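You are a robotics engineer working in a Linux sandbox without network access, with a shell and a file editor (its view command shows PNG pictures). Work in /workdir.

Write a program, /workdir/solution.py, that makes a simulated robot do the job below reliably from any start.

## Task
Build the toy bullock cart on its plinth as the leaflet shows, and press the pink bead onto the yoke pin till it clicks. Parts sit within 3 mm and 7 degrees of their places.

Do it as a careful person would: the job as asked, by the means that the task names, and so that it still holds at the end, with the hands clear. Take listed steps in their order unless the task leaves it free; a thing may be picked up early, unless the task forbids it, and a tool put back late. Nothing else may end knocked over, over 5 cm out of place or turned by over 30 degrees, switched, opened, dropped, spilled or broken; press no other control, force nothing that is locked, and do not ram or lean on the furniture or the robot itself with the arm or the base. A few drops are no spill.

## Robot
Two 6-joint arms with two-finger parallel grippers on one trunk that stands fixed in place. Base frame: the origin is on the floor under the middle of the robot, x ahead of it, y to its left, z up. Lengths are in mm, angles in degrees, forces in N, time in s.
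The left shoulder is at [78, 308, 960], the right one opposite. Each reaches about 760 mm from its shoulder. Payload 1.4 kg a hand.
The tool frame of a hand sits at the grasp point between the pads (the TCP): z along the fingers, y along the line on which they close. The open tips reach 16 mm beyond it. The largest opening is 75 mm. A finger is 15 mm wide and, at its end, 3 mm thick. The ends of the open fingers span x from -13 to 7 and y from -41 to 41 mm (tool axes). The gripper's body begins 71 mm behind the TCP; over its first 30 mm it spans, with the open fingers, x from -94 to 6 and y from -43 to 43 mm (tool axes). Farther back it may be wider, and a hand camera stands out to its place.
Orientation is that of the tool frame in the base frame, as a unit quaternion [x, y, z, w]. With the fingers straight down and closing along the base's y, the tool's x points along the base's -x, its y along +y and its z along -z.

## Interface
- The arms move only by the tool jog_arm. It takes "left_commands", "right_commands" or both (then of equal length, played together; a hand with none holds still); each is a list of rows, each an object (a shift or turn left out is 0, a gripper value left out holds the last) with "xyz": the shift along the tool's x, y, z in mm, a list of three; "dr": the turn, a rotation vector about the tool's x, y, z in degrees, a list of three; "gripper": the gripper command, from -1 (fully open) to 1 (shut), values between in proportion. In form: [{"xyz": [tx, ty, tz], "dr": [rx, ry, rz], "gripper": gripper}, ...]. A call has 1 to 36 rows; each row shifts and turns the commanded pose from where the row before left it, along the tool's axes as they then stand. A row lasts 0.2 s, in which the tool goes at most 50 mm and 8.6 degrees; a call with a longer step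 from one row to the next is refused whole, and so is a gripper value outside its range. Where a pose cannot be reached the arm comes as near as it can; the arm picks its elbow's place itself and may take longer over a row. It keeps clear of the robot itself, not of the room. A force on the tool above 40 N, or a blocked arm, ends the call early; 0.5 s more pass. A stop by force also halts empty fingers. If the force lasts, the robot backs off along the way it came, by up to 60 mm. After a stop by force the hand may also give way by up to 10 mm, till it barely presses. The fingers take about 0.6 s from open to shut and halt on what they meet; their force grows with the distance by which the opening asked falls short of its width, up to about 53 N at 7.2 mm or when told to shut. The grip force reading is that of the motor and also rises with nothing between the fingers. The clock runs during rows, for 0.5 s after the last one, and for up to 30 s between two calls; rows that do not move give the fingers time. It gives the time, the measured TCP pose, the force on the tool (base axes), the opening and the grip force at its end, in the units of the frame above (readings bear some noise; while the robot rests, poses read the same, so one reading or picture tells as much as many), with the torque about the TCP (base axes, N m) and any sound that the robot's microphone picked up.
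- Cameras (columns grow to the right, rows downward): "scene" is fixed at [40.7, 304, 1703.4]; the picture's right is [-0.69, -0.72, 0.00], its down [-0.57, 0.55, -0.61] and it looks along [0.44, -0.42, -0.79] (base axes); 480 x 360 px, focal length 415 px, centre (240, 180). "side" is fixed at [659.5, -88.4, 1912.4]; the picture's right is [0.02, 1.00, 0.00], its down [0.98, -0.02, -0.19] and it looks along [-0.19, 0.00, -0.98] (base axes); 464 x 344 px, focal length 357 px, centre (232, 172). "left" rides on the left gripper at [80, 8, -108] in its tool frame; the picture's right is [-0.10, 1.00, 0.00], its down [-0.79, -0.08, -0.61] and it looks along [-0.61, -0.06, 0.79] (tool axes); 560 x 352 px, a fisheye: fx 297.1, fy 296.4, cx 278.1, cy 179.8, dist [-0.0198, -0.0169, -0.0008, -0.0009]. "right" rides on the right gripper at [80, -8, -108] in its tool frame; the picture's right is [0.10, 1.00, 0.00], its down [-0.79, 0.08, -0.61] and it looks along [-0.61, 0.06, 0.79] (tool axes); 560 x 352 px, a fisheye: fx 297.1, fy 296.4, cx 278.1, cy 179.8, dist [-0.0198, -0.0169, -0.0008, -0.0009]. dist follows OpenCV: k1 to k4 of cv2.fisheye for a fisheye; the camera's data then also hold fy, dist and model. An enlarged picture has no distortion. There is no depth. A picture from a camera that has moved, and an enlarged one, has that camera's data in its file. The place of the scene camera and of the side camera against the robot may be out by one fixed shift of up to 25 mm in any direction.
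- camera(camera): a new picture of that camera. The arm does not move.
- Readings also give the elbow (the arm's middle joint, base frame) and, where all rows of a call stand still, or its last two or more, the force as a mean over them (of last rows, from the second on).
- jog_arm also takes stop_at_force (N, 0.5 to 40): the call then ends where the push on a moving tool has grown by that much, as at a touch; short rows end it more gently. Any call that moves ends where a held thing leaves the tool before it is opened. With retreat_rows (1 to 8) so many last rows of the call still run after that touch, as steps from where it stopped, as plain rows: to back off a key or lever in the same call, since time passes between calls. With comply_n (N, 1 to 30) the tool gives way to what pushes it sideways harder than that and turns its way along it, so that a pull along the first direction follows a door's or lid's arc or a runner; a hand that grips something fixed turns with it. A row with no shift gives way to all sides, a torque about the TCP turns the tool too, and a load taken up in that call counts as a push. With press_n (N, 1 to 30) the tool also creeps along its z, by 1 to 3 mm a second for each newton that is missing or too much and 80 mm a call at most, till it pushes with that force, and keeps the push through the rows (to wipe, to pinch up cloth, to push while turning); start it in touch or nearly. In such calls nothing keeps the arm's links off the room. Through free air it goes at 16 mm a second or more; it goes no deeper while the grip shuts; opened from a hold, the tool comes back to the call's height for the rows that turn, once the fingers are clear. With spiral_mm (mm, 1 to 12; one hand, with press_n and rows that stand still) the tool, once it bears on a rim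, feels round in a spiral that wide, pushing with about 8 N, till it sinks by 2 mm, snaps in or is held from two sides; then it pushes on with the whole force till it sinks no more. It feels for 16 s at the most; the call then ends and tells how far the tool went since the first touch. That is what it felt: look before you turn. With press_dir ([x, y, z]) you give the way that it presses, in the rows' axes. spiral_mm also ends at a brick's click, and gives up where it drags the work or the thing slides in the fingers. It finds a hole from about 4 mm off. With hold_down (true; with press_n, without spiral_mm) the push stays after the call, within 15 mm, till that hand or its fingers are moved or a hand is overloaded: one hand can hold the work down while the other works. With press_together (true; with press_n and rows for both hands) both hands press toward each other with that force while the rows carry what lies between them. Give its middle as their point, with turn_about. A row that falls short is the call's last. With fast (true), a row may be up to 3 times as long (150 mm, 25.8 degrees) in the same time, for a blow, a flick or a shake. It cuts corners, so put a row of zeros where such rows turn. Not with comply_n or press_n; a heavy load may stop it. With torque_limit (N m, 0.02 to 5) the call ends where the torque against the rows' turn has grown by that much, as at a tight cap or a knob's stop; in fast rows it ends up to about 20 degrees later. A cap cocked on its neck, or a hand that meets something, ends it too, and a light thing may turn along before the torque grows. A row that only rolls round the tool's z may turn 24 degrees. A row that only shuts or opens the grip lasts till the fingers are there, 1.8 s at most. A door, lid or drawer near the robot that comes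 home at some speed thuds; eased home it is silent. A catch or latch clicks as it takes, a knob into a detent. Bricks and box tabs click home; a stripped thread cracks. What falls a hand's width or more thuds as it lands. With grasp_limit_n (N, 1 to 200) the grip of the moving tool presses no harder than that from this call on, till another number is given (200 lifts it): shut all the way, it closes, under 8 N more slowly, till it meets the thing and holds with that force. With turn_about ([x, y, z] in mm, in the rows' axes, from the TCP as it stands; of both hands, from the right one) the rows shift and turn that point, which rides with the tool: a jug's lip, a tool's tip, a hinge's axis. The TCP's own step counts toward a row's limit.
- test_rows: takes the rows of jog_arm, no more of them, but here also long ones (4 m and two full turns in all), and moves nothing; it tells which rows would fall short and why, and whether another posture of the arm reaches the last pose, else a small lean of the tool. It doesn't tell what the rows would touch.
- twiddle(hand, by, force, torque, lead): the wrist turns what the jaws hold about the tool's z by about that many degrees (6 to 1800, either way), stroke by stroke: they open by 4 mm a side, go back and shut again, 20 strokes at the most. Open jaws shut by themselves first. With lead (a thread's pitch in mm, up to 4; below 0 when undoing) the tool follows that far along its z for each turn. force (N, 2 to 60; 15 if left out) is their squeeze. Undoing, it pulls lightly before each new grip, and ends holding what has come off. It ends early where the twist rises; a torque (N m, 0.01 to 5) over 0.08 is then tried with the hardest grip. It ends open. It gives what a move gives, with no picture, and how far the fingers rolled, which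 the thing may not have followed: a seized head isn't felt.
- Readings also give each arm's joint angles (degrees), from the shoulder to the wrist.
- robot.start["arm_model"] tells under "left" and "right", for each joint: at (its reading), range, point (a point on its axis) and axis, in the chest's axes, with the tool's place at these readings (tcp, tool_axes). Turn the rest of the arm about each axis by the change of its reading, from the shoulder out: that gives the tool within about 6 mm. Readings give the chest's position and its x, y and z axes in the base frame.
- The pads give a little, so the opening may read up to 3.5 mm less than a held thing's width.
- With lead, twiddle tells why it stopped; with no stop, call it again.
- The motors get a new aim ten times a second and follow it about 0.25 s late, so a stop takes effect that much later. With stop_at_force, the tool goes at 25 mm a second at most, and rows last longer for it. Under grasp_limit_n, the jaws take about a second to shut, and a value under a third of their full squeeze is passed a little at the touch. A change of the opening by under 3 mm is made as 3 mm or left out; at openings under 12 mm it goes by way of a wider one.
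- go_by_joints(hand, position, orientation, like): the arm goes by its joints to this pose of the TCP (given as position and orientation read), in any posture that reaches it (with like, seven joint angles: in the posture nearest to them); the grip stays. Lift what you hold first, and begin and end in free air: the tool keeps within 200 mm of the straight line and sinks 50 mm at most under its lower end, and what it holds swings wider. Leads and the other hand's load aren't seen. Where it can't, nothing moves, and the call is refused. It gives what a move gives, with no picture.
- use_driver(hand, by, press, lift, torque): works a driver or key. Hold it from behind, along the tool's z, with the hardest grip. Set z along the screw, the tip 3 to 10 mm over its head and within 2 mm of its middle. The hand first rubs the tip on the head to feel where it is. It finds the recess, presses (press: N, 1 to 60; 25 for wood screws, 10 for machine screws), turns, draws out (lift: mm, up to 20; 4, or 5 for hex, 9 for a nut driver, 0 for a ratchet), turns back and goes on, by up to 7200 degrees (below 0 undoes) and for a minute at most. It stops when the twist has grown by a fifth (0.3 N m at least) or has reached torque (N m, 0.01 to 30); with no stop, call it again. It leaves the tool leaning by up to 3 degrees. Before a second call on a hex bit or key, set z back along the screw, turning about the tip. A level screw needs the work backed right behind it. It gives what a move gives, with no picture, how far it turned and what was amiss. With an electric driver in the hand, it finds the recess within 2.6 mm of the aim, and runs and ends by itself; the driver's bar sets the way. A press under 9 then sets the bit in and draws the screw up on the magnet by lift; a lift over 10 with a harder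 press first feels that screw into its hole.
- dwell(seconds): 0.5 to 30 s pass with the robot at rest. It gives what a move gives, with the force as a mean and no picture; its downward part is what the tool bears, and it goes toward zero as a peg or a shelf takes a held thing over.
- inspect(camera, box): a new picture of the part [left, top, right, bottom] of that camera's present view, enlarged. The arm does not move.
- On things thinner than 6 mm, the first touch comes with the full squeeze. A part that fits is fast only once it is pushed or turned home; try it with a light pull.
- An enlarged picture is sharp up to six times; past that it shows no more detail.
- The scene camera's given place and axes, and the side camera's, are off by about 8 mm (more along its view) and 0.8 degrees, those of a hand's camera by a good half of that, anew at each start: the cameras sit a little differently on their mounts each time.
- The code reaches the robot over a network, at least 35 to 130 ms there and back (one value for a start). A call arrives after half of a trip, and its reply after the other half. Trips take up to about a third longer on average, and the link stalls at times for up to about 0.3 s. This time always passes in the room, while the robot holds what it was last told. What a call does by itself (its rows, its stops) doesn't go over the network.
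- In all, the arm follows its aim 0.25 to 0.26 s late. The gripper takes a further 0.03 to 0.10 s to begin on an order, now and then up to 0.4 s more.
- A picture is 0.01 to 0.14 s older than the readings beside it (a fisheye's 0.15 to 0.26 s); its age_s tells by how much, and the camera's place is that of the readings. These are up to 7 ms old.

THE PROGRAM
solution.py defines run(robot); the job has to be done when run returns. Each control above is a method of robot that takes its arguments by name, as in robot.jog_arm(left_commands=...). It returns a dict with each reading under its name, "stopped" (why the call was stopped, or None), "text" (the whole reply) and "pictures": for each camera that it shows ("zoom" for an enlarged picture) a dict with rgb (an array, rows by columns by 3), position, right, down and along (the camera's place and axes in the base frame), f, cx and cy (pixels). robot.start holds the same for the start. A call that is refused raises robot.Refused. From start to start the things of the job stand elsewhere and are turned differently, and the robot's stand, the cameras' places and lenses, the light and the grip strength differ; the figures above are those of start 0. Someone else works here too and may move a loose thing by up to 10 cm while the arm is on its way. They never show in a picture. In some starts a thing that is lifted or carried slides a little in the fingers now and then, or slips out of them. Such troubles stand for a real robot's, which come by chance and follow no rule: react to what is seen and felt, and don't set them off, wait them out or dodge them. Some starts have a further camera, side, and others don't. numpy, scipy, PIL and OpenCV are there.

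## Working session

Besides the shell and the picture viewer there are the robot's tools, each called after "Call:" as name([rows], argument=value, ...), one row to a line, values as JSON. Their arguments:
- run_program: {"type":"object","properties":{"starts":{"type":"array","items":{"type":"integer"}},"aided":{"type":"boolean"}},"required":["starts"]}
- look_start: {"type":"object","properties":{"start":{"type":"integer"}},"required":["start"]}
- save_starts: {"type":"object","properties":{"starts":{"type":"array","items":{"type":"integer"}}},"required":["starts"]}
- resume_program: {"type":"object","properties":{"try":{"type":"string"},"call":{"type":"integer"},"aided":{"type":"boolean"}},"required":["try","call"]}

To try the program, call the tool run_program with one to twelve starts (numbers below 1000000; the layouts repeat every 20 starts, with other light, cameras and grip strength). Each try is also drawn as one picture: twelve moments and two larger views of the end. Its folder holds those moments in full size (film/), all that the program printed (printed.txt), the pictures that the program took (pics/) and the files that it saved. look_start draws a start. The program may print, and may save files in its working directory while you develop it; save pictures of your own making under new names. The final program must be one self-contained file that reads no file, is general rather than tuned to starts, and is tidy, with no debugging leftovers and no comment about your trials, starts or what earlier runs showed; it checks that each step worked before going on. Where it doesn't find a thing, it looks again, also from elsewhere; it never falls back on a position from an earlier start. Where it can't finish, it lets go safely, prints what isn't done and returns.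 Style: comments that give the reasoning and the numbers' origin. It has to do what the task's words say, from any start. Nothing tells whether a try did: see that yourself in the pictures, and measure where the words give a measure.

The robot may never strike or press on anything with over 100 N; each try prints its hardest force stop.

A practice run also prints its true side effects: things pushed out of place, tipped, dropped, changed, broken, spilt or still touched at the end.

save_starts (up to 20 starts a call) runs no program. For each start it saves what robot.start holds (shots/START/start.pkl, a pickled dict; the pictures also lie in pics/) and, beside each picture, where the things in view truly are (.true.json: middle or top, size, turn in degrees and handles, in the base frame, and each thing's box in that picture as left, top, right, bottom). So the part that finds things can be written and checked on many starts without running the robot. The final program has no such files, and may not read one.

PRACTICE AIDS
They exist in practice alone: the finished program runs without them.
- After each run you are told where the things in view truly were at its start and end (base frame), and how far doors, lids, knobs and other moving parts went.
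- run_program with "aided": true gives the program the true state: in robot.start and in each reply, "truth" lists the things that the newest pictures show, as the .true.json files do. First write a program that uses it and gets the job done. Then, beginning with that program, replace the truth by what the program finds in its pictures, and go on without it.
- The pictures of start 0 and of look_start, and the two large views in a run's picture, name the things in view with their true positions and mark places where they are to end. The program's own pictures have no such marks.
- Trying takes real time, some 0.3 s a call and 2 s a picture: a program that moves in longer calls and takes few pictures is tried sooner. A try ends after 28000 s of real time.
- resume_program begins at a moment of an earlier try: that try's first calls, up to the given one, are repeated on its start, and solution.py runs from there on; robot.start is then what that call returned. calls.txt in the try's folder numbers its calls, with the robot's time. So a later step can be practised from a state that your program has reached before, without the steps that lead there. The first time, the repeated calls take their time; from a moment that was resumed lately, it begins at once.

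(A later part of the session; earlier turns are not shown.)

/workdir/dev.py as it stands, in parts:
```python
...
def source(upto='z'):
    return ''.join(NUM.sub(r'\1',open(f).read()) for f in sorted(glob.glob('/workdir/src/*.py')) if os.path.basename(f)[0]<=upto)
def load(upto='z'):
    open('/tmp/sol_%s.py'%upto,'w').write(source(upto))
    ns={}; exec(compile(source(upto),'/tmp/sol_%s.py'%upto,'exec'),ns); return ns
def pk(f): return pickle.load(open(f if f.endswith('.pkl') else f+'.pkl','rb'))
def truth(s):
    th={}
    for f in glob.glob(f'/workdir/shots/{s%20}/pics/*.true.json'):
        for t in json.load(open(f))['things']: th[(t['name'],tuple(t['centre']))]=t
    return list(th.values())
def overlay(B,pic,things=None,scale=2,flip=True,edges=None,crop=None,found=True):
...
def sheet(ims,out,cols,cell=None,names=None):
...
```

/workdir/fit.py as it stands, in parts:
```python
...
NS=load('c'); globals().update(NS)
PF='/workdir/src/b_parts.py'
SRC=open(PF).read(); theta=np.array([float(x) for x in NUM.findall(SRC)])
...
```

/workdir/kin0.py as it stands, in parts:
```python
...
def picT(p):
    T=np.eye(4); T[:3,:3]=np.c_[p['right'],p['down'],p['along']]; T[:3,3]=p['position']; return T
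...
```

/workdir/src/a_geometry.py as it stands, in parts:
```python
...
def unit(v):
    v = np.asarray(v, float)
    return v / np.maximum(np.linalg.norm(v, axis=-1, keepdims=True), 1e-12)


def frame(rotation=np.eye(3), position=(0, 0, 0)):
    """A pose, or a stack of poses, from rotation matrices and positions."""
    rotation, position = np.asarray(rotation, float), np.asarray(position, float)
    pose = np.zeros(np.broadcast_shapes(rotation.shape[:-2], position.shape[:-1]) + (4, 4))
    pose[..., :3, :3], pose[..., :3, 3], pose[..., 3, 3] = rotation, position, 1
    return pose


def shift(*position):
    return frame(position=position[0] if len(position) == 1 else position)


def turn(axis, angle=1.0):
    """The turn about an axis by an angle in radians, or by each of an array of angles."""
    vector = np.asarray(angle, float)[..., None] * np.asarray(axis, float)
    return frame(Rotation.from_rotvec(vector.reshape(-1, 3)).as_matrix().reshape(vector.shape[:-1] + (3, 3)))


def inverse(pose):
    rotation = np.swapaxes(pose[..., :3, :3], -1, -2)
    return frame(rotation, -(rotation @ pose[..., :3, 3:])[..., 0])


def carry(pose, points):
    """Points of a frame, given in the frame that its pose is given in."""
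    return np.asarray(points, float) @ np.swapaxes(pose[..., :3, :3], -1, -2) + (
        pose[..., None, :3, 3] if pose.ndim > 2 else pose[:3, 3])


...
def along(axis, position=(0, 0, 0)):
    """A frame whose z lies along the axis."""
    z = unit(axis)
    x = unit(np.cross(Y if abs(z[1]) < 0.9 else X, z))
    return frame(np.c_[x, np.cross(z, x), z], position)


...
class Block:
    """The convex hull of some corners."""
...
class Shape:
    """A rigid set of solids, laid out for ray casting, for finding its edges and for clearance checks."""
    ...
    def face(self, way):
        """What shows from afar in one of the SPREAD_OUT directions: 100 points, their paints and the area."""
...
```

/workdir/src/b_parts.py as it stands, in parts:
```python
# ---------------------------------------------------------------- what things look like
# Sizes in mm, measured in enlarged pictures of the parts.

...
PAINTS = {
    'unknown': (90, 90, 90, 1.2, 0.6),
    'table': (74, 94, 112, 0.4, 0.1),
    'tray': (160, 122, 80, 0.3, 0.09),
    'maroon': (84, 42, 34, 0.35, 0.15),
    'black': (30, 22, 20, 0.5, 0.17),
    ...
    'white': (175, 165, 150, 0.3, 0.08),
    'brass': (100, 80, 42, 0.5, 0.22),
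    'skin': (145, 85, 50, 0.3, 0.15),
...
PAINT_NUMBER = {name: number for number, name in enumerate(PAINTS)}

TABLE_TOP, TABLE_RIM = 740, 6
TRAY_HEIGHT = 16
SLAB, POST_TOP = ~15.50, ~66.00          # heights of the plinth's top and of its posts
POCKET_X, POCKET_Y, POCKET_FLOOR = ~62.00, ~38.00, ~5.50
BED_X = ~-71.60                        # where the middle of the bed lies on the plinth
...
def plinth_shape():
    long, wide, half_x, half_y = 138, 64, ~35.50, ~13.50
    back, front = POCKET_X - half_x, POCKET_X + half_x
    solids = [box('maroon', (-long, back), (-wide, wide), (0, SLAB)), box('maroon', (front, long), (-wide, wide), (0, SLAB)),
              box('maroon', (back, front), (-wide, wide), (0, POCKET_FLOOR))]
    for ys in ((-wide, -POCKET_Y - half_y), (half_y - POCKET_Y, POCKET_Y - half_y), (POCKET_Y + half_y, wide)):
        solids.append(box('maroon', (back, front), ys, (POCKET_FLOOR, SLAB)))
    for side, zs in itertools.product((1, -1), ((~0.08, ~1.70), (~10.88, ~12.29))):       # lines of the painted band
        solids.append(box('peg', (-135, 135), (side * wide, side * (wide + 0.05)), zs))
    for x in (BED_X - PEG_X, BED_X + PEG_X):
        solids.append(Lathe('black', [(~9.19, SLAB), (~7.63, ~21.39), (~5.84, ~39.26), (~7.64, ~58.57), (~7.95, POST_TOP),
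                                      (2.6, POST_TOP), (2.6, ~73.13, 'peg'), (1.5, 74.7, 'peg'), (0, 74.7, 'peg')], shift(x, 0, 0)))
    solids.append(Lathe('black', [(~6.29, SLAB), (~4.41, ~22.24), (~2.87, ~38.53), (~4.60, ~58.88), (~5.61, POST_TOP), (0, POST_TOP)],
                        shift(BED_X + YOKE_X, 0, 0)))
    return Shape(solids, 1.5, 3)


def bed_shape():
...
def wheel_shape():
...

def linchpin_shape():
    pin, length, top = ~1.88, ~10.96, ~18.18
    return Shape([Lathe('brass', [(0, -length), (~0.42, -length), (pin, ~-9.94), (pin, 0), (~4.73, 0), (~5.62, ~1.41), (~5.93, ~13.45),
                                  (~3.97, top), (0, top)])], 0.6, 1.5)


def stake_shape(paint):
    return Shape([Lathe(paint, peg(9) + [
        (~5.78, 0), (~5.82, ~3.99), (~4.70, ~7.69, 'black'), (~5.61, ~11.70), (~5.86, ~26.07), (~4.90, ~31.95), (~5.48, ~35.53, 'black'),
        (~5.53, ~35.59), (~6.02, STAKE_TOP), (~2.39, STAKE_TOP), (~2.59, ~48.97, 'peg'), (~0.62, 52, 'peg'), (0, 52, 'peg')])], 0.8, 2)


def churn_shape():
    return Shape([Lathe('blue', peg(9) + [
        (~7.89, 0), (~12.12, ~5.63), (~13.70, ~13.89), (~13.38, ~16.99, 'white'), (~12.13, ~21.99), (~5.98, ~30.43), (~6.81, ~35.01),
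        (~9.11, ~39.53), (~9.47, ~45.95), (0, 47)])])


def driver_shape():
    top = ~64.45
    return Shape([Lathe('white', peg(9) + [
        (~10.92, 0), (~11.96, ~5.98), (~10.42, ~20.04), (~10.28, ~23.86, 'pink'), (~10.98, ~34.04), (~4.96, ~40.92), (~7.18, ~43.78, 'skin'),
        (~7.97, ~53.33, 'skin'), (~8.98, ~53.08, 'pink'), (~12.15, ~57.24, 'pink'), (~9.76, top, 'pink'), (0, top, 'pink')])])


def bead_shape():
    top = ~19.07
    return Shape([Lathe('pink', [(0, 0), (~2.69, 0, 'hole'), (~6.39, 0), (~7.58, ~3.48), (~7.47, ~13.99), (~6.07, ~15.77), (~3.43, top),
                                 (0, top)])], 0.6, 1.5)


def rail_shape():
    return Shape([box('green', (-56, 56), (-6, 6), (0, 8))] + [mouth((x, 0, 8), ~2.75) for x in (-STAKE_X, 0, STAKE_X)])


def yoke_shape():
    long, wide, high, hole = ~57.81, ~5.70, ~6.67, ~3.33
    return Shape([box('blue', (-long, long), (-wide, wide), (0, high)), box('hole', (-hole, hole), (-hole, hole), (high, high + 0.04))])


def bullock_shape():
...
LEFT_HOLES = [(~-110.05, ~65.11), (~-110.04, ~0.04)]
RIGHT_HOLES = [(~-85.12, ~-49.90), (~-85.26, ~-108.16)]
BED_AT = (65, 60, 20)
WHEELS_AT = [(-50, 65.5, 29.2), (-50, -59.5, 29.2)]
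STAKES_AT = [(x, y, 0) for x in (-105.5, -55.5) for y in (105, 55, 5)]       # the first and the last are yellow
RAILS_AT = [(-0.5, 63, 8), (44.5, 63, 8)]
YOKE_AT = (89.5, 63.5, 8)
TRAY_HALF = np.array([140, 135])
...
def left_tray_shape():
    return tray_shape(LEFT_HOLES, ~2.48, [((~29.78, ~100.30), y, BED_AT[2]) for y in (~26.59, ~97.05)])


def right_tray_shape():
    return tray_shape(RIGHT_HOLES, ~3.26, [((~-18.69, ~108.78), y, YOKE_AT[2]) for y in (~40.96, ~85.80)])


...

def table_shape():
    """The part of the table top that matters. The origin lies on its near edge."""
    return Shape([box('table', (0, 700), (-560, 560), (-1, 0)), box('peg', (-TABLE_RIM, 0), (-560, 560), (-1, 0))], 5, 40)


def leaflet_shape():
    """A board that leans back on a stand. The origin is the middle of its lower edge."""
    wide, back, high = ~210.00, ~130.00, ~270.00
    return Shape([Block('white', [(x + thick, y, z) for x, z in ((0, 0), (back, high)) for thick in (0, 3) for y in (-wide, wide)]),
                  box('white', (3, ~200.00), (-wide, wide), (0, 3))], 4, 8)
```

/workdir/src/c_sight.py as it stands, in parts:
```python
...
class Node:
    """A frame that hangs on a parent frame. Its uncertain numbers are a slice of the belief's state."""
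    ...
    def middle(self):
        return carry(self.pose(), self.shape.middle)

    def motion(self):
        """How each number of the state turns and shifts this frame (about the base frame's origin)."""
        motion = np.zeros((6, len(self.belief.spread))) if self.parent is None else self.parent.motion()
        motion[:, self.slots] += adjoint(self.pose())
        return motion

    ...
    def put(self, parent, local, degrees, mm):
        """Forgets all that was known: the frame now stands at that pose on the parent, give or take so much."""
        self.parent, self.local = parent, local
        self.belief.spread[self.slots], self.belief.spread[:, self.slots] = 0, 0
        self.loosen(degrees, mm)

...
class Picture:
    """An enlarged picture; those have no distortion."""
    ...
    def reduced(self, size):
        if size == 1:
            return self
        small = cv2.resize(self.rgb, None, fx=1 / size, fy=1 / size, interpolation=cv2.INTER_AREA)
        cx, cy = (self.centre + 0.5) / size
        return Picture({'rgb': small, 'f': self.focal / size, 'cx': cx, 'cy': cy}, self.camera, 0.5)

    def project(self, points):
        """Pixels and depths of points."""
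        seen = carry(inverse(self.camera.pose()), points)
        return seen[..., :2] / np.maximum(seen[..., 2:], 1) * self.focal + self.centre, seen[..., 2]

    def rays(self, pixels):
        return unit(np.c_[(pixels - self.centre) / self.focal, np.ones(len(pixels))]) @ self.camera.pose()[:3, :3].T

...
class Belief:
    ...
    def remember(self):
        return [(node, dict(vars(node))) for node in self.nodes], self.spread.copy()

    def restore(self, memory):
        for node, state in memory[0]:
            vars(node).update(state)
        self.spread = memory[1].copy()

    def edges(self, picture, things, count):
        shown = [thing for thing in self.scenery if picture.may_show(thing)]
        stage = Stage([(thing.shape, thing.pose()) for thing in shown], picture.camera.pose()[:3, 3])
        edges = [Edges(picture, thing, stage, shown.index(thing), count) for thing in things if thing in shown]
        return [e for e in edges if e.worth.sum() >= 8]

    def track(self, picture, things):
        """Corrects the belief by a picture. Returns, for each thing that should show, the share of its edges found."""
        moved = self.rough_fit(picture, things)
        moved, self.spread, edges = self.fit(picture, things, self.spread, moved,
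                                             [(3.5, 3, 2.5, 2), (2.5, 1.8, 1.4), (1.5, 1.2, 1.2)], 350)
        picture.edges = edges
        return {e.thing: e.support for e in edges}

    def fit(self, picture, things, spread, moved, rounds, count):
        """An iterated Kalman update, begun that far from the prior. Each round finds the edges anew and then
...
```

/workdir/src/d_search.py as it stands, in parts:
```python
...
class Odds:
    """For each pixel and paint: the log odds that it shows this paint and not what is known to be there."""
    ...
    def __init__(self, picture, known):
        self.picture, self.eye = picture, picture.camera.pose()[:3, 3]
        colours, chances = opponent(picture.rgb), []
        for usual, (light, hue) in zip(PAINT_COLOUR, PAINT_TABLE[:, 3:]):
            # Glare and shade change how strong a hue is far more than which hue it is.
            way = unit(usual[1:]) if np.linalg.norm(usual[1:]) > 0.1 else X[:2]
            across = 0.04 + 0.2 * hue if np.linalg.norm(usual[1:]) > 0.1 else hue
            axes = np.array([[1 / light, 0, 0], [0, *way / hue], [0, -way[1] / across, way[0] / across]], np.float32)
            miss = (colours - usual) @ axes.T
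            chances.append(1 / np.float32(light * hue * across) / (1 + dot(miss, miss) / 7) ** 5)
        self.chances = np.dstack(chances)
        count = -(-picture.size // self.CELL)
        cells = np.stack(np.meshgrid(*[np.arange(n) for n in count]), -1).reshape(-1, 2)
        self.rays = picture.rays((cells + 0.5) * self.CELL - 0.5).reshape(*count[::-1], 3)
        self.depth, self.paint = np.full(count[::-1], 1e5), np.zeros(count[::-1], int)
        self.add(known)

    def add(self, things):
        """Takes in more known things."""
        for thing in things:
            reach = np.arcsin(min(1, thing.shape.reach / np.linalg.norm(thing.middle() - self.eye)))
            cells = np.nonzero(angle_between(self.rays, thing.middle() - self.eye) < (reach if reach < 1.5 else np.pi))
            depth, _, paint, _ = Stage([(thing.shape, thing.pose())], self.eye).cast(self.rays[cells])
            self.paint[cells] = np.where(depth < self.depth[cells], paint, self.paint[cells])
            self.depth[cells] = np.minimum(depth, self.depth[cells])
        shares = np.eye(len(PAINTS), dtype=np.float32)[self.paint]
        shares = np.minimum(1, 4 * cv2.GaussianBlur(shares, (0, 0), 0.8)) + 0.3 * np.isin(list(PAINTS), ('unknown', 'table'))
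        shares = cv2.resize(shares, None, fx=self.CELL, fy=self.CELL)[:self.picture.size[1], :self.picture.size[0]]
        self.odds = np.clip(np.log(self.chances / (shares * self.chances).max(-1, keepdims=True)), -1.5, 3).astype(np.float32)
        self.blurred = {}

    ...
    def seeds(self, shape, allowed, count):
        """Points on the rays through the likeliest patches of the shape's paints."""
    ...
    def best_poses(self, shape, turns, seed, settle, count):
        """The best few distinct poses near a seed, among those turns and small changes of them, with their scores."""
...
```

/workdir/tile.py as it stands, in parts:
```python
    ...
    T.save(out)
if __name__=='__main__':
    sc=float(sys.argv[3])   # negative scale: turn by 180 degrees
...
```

```bash
cd /workdir && python3 - <<'E'
import re
s=open('src/b_parts.py').read()
s=s.replace("wide, back, high = ~210.00, ~130.00, ~270.00","wide, back, high = ~210.00, ~143.00, ~270.00").replace("(3, ~200.00)","(3, ~190.00)")
a=s.index('def table_shape'); b=s.index('def leaflet_shape')
s=s[:a]+'''def table_shape():
    """Only a backdrop: where the table ends is told by its colour."""
    return Shape([box('table', (200, 1200), (-900, 900), (-1, 0))], 100, 100)


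'''+s[b:]
s=s.replace("TABLE_TOP, TABLE_RIM = 740, 6\n","TABLE_TOP = 740\n")
open('src/b_parts.py','w').write(s)
E
cat > src/e_world.py <<'E'


# ---------------------------------------------------------------- the things of the job

class Kind:
    """A shape, the ways in which it comes to rest (its own direction that then points up) and its symmetry:
    a number of equal positions about its z, or 0 if it is round."""

    def __init__(self, shape, rests, folds=1, yaws=np.arange(0, 360, 15)):
        self.shape, self.folds = shape, folds
        self.rests = [inverse(along(up)) if abs(unit(up)[2]) < 1 else turn(X, np.arccos(up[2])) for up in rests]
        self.turns = np.vstack([turn(Z, DEG * yaws[:1 if folds == 0 and abs(rest[2, 2]) > 0.999 else None]) @ rest
                                for rest in self.rests])


def lying(degrees):
    """The upward direction of a turned part that lies with its top end raised by that angle."""
    return np.cos(degrees * DEG), 0, np.sin(degrees * DEG)


def make_kinds():
    askew, bar = np.arange(-18, 19, 6), [Z, -Z, Y, -Y]
    return {
        'table': Kind(table_shape(), [Z]),
        'leaflet': Kind(leaflet_shape(), [Z], 1, askew),
        'left tray': Kind(left_tray_shape(), [Z], 1, askew),
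        'right tray': Kind(right_tray_shape(), [Z], 1, askew),
        'plinth': Kind(plinth_shape(), [Z], 1, np.arange(0, 360, 10)),
        'bullock': Kind(bullock_shape(), [Z, Y, -Y, (-0.79, 0, 0.62)]),
        'bed': Kind(bed_shape(), [Z, (-0.09, 0, 1), -Z]),
        'wheel': Kind(wheel_shape(), [X, lying(80)], 8),
        'linchpin': Kind(linchpin_shape(), [Z, -Z, lying(0), lying(22)], 0),
        'driver': Kind(driver_shape(), [Z, -Z, lying(0)], 0),
        'churn': Kind(churn_shape(), [Z, -Z, lying(-8), lying(28)], 0),
        'red stake': Kind(stake_shape('red'), [Z, lying(0)], 0),
        'yellow stake': Kind(stake_shape('yellow'), [Z, lying(0)], 0),
        'rail': Kind(rail_shape(), bar, 2),
        'yoke': Kind(yoke_shape(), bar, 2),
        'bead': Kind(bead_shape(), [Z, lying(0)], 0),
    }


class Thing(Node):
    def __init__(self, world, name):
        self.kind = world.kinds[name]
        super().__init__(world, name, self.kind.shape)
        self.homes = []         # (tray, pose on it): where such a part is kept

    def rides_on(self, other):
        return self is other or (isinstance(self.parent, Thing) and self.parent.rides_on(other))


class World(Belief):
    """All things on the table, and how they are found in pictures."""

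    SURE = 0.5      # outlines that fit have 0.6 to 0.9 of their edges found, false ones under 0.4

    def __init__(self):
        super().__init__()
        self.kinds = make_kinds()
        self.table, self.leaflet, self.left_tray, self.right_tray, self.plinth = (
            Thing(self, name) for name in ('table', 'leaflet', 'left tray', 'right tray', 'plinth'))
        self.table.local, self.scenery = shift(0, 0, TABLE_TOP), [self.table]
        self.rim = None         # the table's edges as lines (normal, offset), once they are seen

        left, right, across = self.left_tray, self.right_tray, turn(Z, -90 * DEG)
        self.parts = []
        for name, tray, pose in (
                [('bed', left, shift(BED_AT) @ across)]
                + [('wheel', left, shift(place) @ along(X)) for place in WHEELS_AT]
                + [('red stake' if 0 < k < 5 else 'yellow stake', right, shift(place)) for k, place in enumerate(STAKES_AT)]
                + [('rail', right, shift(place) @ across) for place in RAILS_AT] + [('yoke', right, shift(YOKE_AT) @ across)]):
            self.parts.append(Thing(self, name))
            self.parts[-1].homes = [(tray, pose)]
        self.racked = list(self.parts)
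        for name, tray, holes in (('bullock', None, []), ('bullock', None, []), ('driver', right, RIGHT_HOLES),
                                  ('churn', right, RIGHT_HOLES), ('bead', None, []), ('linchpin', left, LEFT_HOLES),
                                  ('linchpin', left, LEFT_HOLES)):
            self.parts.append(Thing(self, name))
            self.parts[-1].homes = [(tray, shift(*hole, 0)) for hole in holes]

    def named(self, name):
        return [part for part in self.parts if part.name == name]

    def forget(self, thing):
        self.scenery = [other for other in self.scenery if not (isinstance(other, Thing) and other.rides_on(thing))]

    def ground(self, points):
        """The height of what lies under the points: table, tray or plinth."""
        height = np.full(points.shape[:-1], float(TABLE_TOP))
        for slab, half, top in ((self.left_tray, TRAY_HALF, TRAY_HEIGHT), (self.right_tray, TRAY_HALF, TRAY_HEIGHT),
                                (self.plinth, PLINTH_HALF, SLAB)):
            if slab in self.scenery:
                height[np.all(abs(carry(inverse(slab.pose()), points)[..., :2]) < half, -1)] = TABLE_TOP + top
        return height

    def settle(self, shape, poses):
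        """The poses, raised or lowered till the shape just touches the ground."""
        points = carry(poses, shape.extremes)
        ground = TABLE_TOP if shape.reach > 140 else self.ground(points)
        return shift((ground - points[..., 2]).max(-1)[..., None] * Z) @ poses

    def on_table(self, points, margin=0):
        """Whether the points lie over the table, at least that far from its edges."""
        return np.all(points[..., :2] @ self.rim[:, :2].T + self.rim[:, 2] < -margin, -1)

    def see_table(self, all_odds):
        """Takes the hull of all large patches of the table's colour for the table."""
        corners = []
        for odds in all_odds:
            blue = np.uint8(odds.chances[::odds.CELL, ::odds.CELL].argmax(-1) == PAINT_NUMBER['table'])
            points = odds.eye + odds.rays * (TABLE_TOP - odds.eye[2]) / np.minimum(odds.rays[..., 2:], -0.05)
            _, labels, sizes, _ = cv2.connectedComponentsWithStats(cv2.morphologyEx(blue, cv2.MORPH_OPEN, np.ones((3, 3))))
            corners.append(points[(labels > 0) & (sizes[labels, 4] > 0.02 * blue.size) & (points[..., 0] > 200)])
        self.rim = ConvexHull(np.vstack(corners)[:, :2]).equations

    def place(self, thing, parent, local, degrees, mm):
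        """Enters a thing as found there; a tray comes with what is racked on it."""
        thing.put(parent, local, degrees, mm)
        self.forget(thing)
        self.scenery.append(thing)
        for part in self.racked:
            if part.homes[0][0] is thing:
                self.place(part, *part.homes[0], 1.5, np.array([1.2, 1.2, 0.4]))

    def try_out(self, thing, odds, parent, local):
        """Enters a thing at a guessed pose and fits it to the picture. Returns the share of its edges found."""
        picture, large = odds.picture, thing.shape.reach > 140
        if parent is not None:
            self.place(thing, parent, local, 2, np.array([0.5, 0.5, 0.3]))
        elif large:
            self.place(thing, None, local, np.array([0.1, 0.1, 8]), np.array([40, 40, 0.1]))
        else:
            # Near the edge of a tray it may well lean on that edge.
            uneven = np.ptp(self.ground(thing.shape.reach * SPREAD_OUT + carry(local, thing.shape.middle))) > 0
            self.place(thing, None, local, np.array([14, 14, 20] if uneven else [4, 4, 20]), np.array([25, 25, 5 if uneven else 1.2]))
        group = [other for other in self.scenery if isinstance(other, Thing) and other.rides_on(thing)]
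        pixels = thing.shape.reach * picture.focal / picture.project(thing.middle())[1]
        moved = np.zeros(len(self.spread))
        for size in [size for size in (4, 2) if pixels > 25 * size]:
            moved = self.fit(picture.reduced(size), group, self.spread, moved, [(4, 3, 2.5, 2), (2.5, 2, 1.5)], 150)[0]
        _, self.spread, edges = self.fit(picture, group, self.spread, moved, [(3, 2.5, 2), (2, 1.5, 1.2)], 250)
        return sum(e.support * e.worth.sum() for e in edges) / (sum(e.worth.sum() for e in edges) + 2)

    def find(self, thing, all_odds, allowed):
        """Seeks a thing in these pictures, at the allowed points, and enters it if it is there."""
        shape, guesses = thing.shape, []
        for odds in all_odds:
            for seed in odds.seeds(shape, allowed, 2 if shape.reach > 140 else 5):
                guesses += [(score, odds, None, pose) for score, pose in odds.best_poses(
                    shape, thing.kind.turns, seed, lambda poses: self.settle(shape, poses), 3)]
            guesses += [(1.2 * odds.score(shape, (tray.pose() @ pose)[None], 1)[0], odds, tray, pose) for tray, pose in thing.homes
                        if tray in self.scenery and allowed((tray.pose() @ pose)[:3, 3])]
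        before, best = self.remember(), (0, None)
        for score, odds, parent, local in sorted(guesses, key=lambda guess: -guess[0])[:6]:
            if score > best[0]:
                support = self.try_out(thing, odds, parent, local)
                merit = odds.score(shape, thing.pose()[None], 0.5)[0] * support
                DEBUG.append((thing.name, score, support, merit, thing.middle()))
                if support > 0.8 * self.SURE and merit > max(best[0], 0.2 * np.median([shape.face(way)[2] for way in (50, 100, 150)])):
                    best = merit, self.remember()
                self.restore(before)
        if best[0] > 0:
            self.restore(best[1])
            for odds in all_odds:
                odds.add([other for other in self.scenery if isinstance(other, Thing) and other.rides_on(thing)])
        return best[0] > 0


DEBUG = []
E
python3 - <<'E'
s=open('/workdir/src/b_parts.py').read()
s=s.replace("    long, wide, half_x, half_y = 138, 64, ~35.50, ~13.50","    (long, wide), half_x, half_y = PLINTH_HALF, ~35.50, ~13.50").replace("TRAY_HEIGHT = 16\n","TRAY_HEIGHT = 16\nPLINTH_HALF = np.array([138, 64])\n")
open('/workdir/src/b_parts.py','w').write(s)
s=open('/workdir/src/c_sight.py').read()
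s=s.replace("return [(node, dict(vars(node))) for node in self.nodes], self.spread.copy()","return [(node, dict(vars(node))) for node in self.nodes], self.spread.copy(), list(self.scenery)").replace("        self.spread = memory[1].copy()","        self.spread, self.scenery = memory[1].copy(), list(memory[2])")
open('/workdir/src/c_sight.py','w').write(s)
E
cat > t_survey.py <<'E'
import sys,time; sys.path.insert(0,'/workdir')
from dev import *
from kin0 import picT
globals().update(load('e'))
W0=World(); mem=W0.remember()
cam=Node(W0,'scene'); mem=W0.remember()
def survey(s,cn='scene',verbose=False):
    W=W0; W.restore(mem); d='/workdir/runs/%s_start%d/'%('010' if s<10 else '011',s); t0=time.time()
    P={k:pk(d+cn+'_'+k)['pic'] for k in 'LMR'}
    T=picT(P['L']); cam.put(None,frame(Rotation.from_matrix(T[:3,:3]).as_matrix(),T[:3,3]),.8,14)
    pics={k:Picture(P[k],cam) for k in P}
    for k in P: pics[k].raw=P[k]['rgb']
    odds={k:Odds(pics[k],W.scenery) for k in P}; O=list(odds.values())
    W.see_table(O); res={}
    reg=lambda x0,x1,y0,y1:(lambda p:(p[...,0]>x0)&(p[...,0]<x1)&(p[...,1]>y0)&(p[...,1]<y1)&W.on_table(p,-20))
    del DEBUG[:]
    res['lt']=W.find(W.left_tray,[odds['L']],reg(350,750,100,500))
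    res['rt']=W.find(W.right_tray,[odds['R']],reg(350,750,-550,-150))
    res['pl']=W.find(W.plinth,[odds['M']],reg(300,750,-250,200))
    for k in P: W.track(pics[k],W.scenery[1:])
    raw=pk('/workdir/shots/%d/start'%s)['pictures'][cn]; pw=Picture(raw,cam); pw.raw=raw['rgb']; pics['W']=pw
    res['lf']=W.find(W.leaflet,[Odds(pw,W.scenery)],lambda p:(p[...,0]>700)&(p[...,0]<1100)&(abs(p[...,1])<500))
    O=[Odds(pics[k],W.scenery) for k in P]; W.see_table(O)
    t1=time.time()
    for th in W.parts[len(W.racked):]: W.find(th,O,reg(250,850,-750,650))
    out='%d %.1f %.1f '%(s,t1-t0,time.time()-t1)+' '.join(k for k,v in res.items() if not v)+' missing: '+' '.join(t.name for t in W.parts if t not in W.scenery)
    for t in truth(s):
        for nm in('plinth','bed','linchpin','bullock','churn'):
            if t['name'].endswith(nm):
                c=[(np.linalg.norm(p.middle()[:2]-t['centre'][:2]),np.degrees(np.arccos(min(1,p.pose()[2,2]))),np.degrees(np.arctan2(p.pose()[1,0],p.pose()[0,0]))) for p in W.scenery if p.name==nm]
                if c:
                    e,tl,yw=min(c); yw=(yw-t['yaw']+180)%360-180
                    if e>30 or abs(tl-t['tilt'])>20 or (nm in('plinth','bed','bullock') and t['tilt']<5 and abs(yw)>8): out+=' | %s off %.0f tilt %.0f/%.0f yaw %.0f'%(nm,e,tl,t['tilt'],yw)
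    print(out,flush=True)
    if verbose:
        for n,a,b,c,m in DEBUG: print('   %-10s %7.0f %.2f %7.0f'%(n,a,b,c),m.round())
    return pics
if __name__=='__main__':
    ss=[int(a) for a in sys.argv[2:]]; ims=[]
    for s in ss:
        pics=survey(s,sys.argv[1],len(ss)==1)
        ims+=[overlay(W0,pics[k],W0.scenery[1:],flip=False) for k in 'LMRW']
    sheet(ims,'out',2 if len(ss)==1 else 4,760 if len(ss)==1 else 480)
E
export OMP_NUM_THREADS=1 OPENBLAS_NUM_THREADS=1; time python3 t_survey.py scene 0
```

```text
0 3.4 9.7  missing: bullock bullock driver churn | linchpin off 849 tilt 94/2 yaw 126 | linchpin off 510 tilt 94/2 yaw 166
   left tray   150345 0.83  123807 [549. 210. 758.]
   left tray   149863 0.83  124156 [549. 210. 758.]
   right tray  150409 0.73  103617 [ 549. -391.  752.]
   right tray  148388 0.73  103669 [ 549. -391.  752.]
   right tray  130737 0.73  102667 [ 550. -388.  752.]
   plinth       94340 0.77   73186 [580. -83. 777.]
   plinth       91587 0.68   62741 [580. -85. 777.]
   leaflet     298463 0.86  206219 [ 858. -156.  875.]
   leaflet     291309 0.47  108549 [ 895. -172.  875.]
   leaflet     251691 0.44   96033 [838.  71. 875.]
   leaflet     239008 0.43   93521 [833. 141. 875.]
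   leaflet     227253 0.44   76324 [965. 175. 875.]
   bullock       7166 0.12     825 [ 287. -129.  754.]
   bullock       7134 0.13     925 [ 287. -140.  754.]
   bullock       7035 0.13     940 [ 289. -142.  754.]
   bullock       7012 0.12     812 [ 284. -145.  754.]
   bullock       6989 0.10     716 [ 282. -128.  754.]
   bullock       6913 0.23    1621 [ 294. -238.  753.]
   bullock       7166 0.12     825 [ 287. -129.  754.]
   bullock       7134 0.13     925 [ 287. -140.  754.]
   bullock       7035 0.13     940 [ 289. -142.  754.]
   bullock       7012 0.12     812 [ 284. -145.  754.]
   bullock       6989 0.10     716 [ 282. -128.  754.]
   bullock       6913 0.23    1621 [ 294. -238.  753.]
   driver        3120 0.18     571 [ 296. -277.  752.]
   driver        2689 0.15     408 [ 299. -284.  752.]
   driver        2667 0.18     483 [304. 203. 752.]
   driver        2650 0.15     396 [306. 206. 752.]
   driver        2644 0.20     537 [314.  44. 752.]
   driver        2642 0.16     420 [306. 191. 752.]
   bead           792 0.69     497 [496.  61. 748.]
   bead           783 0.63     478 [497.  62. 747.]
   bead           782 0.64     479 [496.  61. 748.]
   bead           777 0.55     409 [497.  62. 748.]
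   bead           775 0.63     463 [497.  62. 748.]
   bead           775 0.70     510 [497.  62. 748.]
   linchpin       708 0.38     268 [ 301. -440.  747.]
   linchpin       702 0.40     280 [ 303. -447.  747.]
   linchpin       700 0.53     363 [ 312. -445.  746.]
   linchpin       696 0.52     357 [ 313. -448.  746.]
   linchpin       689 0.28     194 [ 311. -459.  747.]
   linchpin       689 0.42     276 [ 313. -454.  747.]
   linchpin       722 0.50     354 [ 402. -708.  747.]
   linchpin       711 0.53     257 [ 398. -688.  746.]
   linchpin       711 0.53     339 [ 403. -699.  746.]
   linchpin       686 0.60     349 [ 325. -570.  747.]
   linchpin       686 0.48     325 [ 323. -532.  747.]
   linchpin       685 0.47     305 [ 320. -555.  746.]
real	0m14.436s
user	0m12.952s
sys	0m0.554s
```

```bash
cd /workdir && python3 - <<'E'
s=open('src/b_parts.py').read()
a=s.index('def table_shape'); b=s.index('def leaflet_shape')
s=s[:a]+s[b:]
s=s.replace("Block('white', [(x + thick","Block('paper', [(x + thick").replace("box('white', (3, ~190","box('paper', (3, ~190")
s=s.replace("    'brass':","    'paper': (185, 180, 172, 0.3, 0.08),\n    'brass':")
open('src/b_parts.py','w').write(s)
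s=open('src/d_search.py').read()
s=s.replace("""        self.odds = np.clip(np.log(self.chances / (shares * self.chances).max(-1, keepdims=True)), -1.5, 3).astype(np.float32)
""","""        # Anything may show in the room around and on the printed leaflet, so a match counts for little there.
        most = 3 - 2.8 * np.clip(shares[..., [PAINT_NUMBER['unknown'], PAINT_NUMBER['paper']]].sum(-1, keepdims=True), 0, 1)
        shares += 0.3 * np.isin(list(PAINTS), ('unknown', 'table'))
        self.odds = np.clip(np.log(self.chances / (shares * self.chances).max(-1, keepdims=True)), -1.5, most)
""").replace(" + 0.3 * np.isin(list(PAINTS), ('unknown', 'table'))\n        shares = cv2","\n        shares = cv2")
open('src/d_search.py','w').write(s)
s=open('src/e_world.py').read()
s=s.replace("        'table': Kind(table_shape(), [Z]),\n","")
s=s.replace("""        self.table, self.leaflet, self.left_tray, self.right_tray, self.plinth = (
            Thing(self, name) for name in ('table', 'leaflet', 'left tray', 'right tray', 'plinth'))
        self.table.local, self.scenery = shift(0, 0, TABLE_TOP), [self.table]
        self.rim = None         # the table's edges as lines (normal, offset), once they are seen
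""","""        self.table, self.rim = Node(self, 'table'), None        # the rim: the table's edges as lines (normal, offset)
        self.leaflet, self.left_tray, self.right_tray, self.plinth = (
            Thing(self, name) for name in ('leaflet', 'left tray', 'right tray', 'plinth'))
""")
s=s.replace("""        self.rim = ConvexHull(np.vstack(corners)[:, :2]).equations
""","""        corners = cv2.approxPolyDP(cv2.convexHull(np.float32(np.vstack(corners)[:, :2])), 10, True)[:14, 0]
        self.rim = ConvexHull(corners).equations
        self.table.shape = Shape([Block('table', [(x, y, TABLE_TOP - z) for x, y in corners for z in (0, 1)])], 50, 100)
        self.forget(self.table)
        self.scenery.append(self.table)
""").replace("""        self.scenery = [other for other in self.scenery if not (isinstance(other, Thing) and other.rides_on(thing))]""","""        self.scenery = [other for other in self.scenery if not other.rides_on(thing)]""")
s=s.replace("""
    def rides_on(self, other):
        return self is other or (isinstance(self.parent, Thing) and self.parent.rides_on(other))
""","").replace("isinstance(other, Thing) and ","")
open('src/e_world.py','w').write(s)
s=open('src/c_sight.py').read()
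s=s.replace("""    def motion(self):
""","""    def rides_on(self, other):
        return self is other or (self.parent is not None and self.parent.rides_on(other))

    def motion(self):
""",1)
open('src/c_sight.py','w').write(s)
s=open('t_survey.py').read()
s=s.replace("""    odds={k:Odds(pics[k],W.scenery) for k in P}; O=list(odds.values())
    W.see_table(O); res={}
""","""    raw=pk('/workdir/shots/%d/start'%s)['pictures'][cn]; pw=Picture(raw,cam); pw.raw=raw['rgb']; pics['W']=pw
    W.see_table([Odds(p,[]) for p in pics.values()]); res={}
    odds={k:Odds(pics[k],W.scenery) for k in P}
""").replace("""    raw=pk('/workdir/shots/%d/start'%s)['pictures'][cn]; pw=Picture(raw,cam); pw.raw=raw['rgb']; pics['W']=pw
    res['lf']""","    res['lf']").replace("O=[Odds(pics[k],W.scenery) for k in P]; W.see_table(O)","W.see_table([Odds(p,[]) for p in pics.values()]); O=[Odds(pics[k],W.scenery) for k in P]").replace("W.scenery[1:])\n","[t for t in W.scenery if t is not W.table])\n").replace("W0.scenery[1:]","W0.scenery")
open('t_survey.py','w').write(s)
s=open('src/d_search.py').read()
s=s.replace("""        self.add(known)
""","""        self.add(known)
""")
E
export OMP_NUM_THREADS=1 OPENBLAS_NUM_THREADS=1; time python3 t_survey.py scene 0
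```

```text
0 3.9 7.3 lf missing: churn | linchpin off 349 tilt 60/2 yaw -81 | linchpin off 11 tilt 60/2 yaw -41
   left tray    71360 0.72   40343 [549. 217. 758.]
   left tray    70513 0.83   50009 [548. 203. 758.]
   left tray    65640 0.83   49929 [548. 208. 758.]
   left tray    55514 0.30   16064 [568. 152. 758.]
   right tray  150757 0.73  103728 [ 546. -397.  752.]
   right tray  150385 0.73  103849 [ 546. -398.  752.]
   right tray  124955 0.72  103162 [ 546. -394.  752.]
   plinth       94319 0.77   72547 [577. -90. 777.]
   plinth       91324 0.68   62587 [578. -93. 777.]
   leaflet      22230 0.60    6259 [819. 144. 875.]
   leaflet      22079 0.61    6051 [820. 144. 875.]
   leaflet      18812 0.52    9476 [803. 270. 875.]
   leaflet      18792 0.52    9454 [803. 270. 875.]
   bullock       5098 0.73    3365 [ 502. -595.  781.]
   bullock       4993 0.73    2561 [ 667. -442.  799.]
   bullock       4023 0.61    1544 [ 691. -451.  804.]
   bullock       4575 0.74    2572 [ 667. -442.  799.]
   bullock       3887 0.61    1667 [ 692. -452.  804.]
   bullock       2581 0.56     914 [ 422. -612.  754.]
   driver        2762 0.71    1421 [ 433. -584.  752.]
   driver        2685 0.71    1387 [ 433. -585.  752.]
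   driver        2442 0.70    1363 [ 433. -586.  752.]
   driver        1798 0.69    1418 [ 427. -570.  766.]
   driver        1743 0.38     360 [ 424. -576.  749.]
   driver        1723 0.39     303 [ 422. -574.  750.]
   bead           794 0.67     488 [493.  51. 748.]
   bead           784 0.62     462 [493.  51. 748.]
   bead           782 0.54     369 [495.  52. 748.]
   bead           779 0.64     486 [493.  53. 747.]
   bead           771 0.69     498 [493.  51. 747.]
   bead           771 0.67     471 [494.  53. 748.]
   linchpin       563 0.64     283 [ 575. -339.  762.]
   linchpin       556 0.61     251 [ 576. -338.  762.]
   linchpin       553 0.53     235 [ 577. -338.  762.]
   linchpin       540 0.62     210 [ 576. -338.  762.]
   linchpin       528 0.63     255 [ 576. -322.  762.]
   linchpin       512 0.52     171 [ 571. -296.  762.]
   linchpin       510 0.55     170 [ 572. -297.  762.]
   linchpin       483 0.76     328 [422.  45. 746.]
   linchpin       481 0.77     353 [421.  45. 746.]
   linchpin       479 0.78     364 [422.  45. 746.]
   linchpin       479 0.77     358 [417.  47. 754.]
   linchpin       476 0.58     174 [ 573. -296.  762.]
real	0m12.573s
user	0m11.640s
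sys	0m0.424s
```

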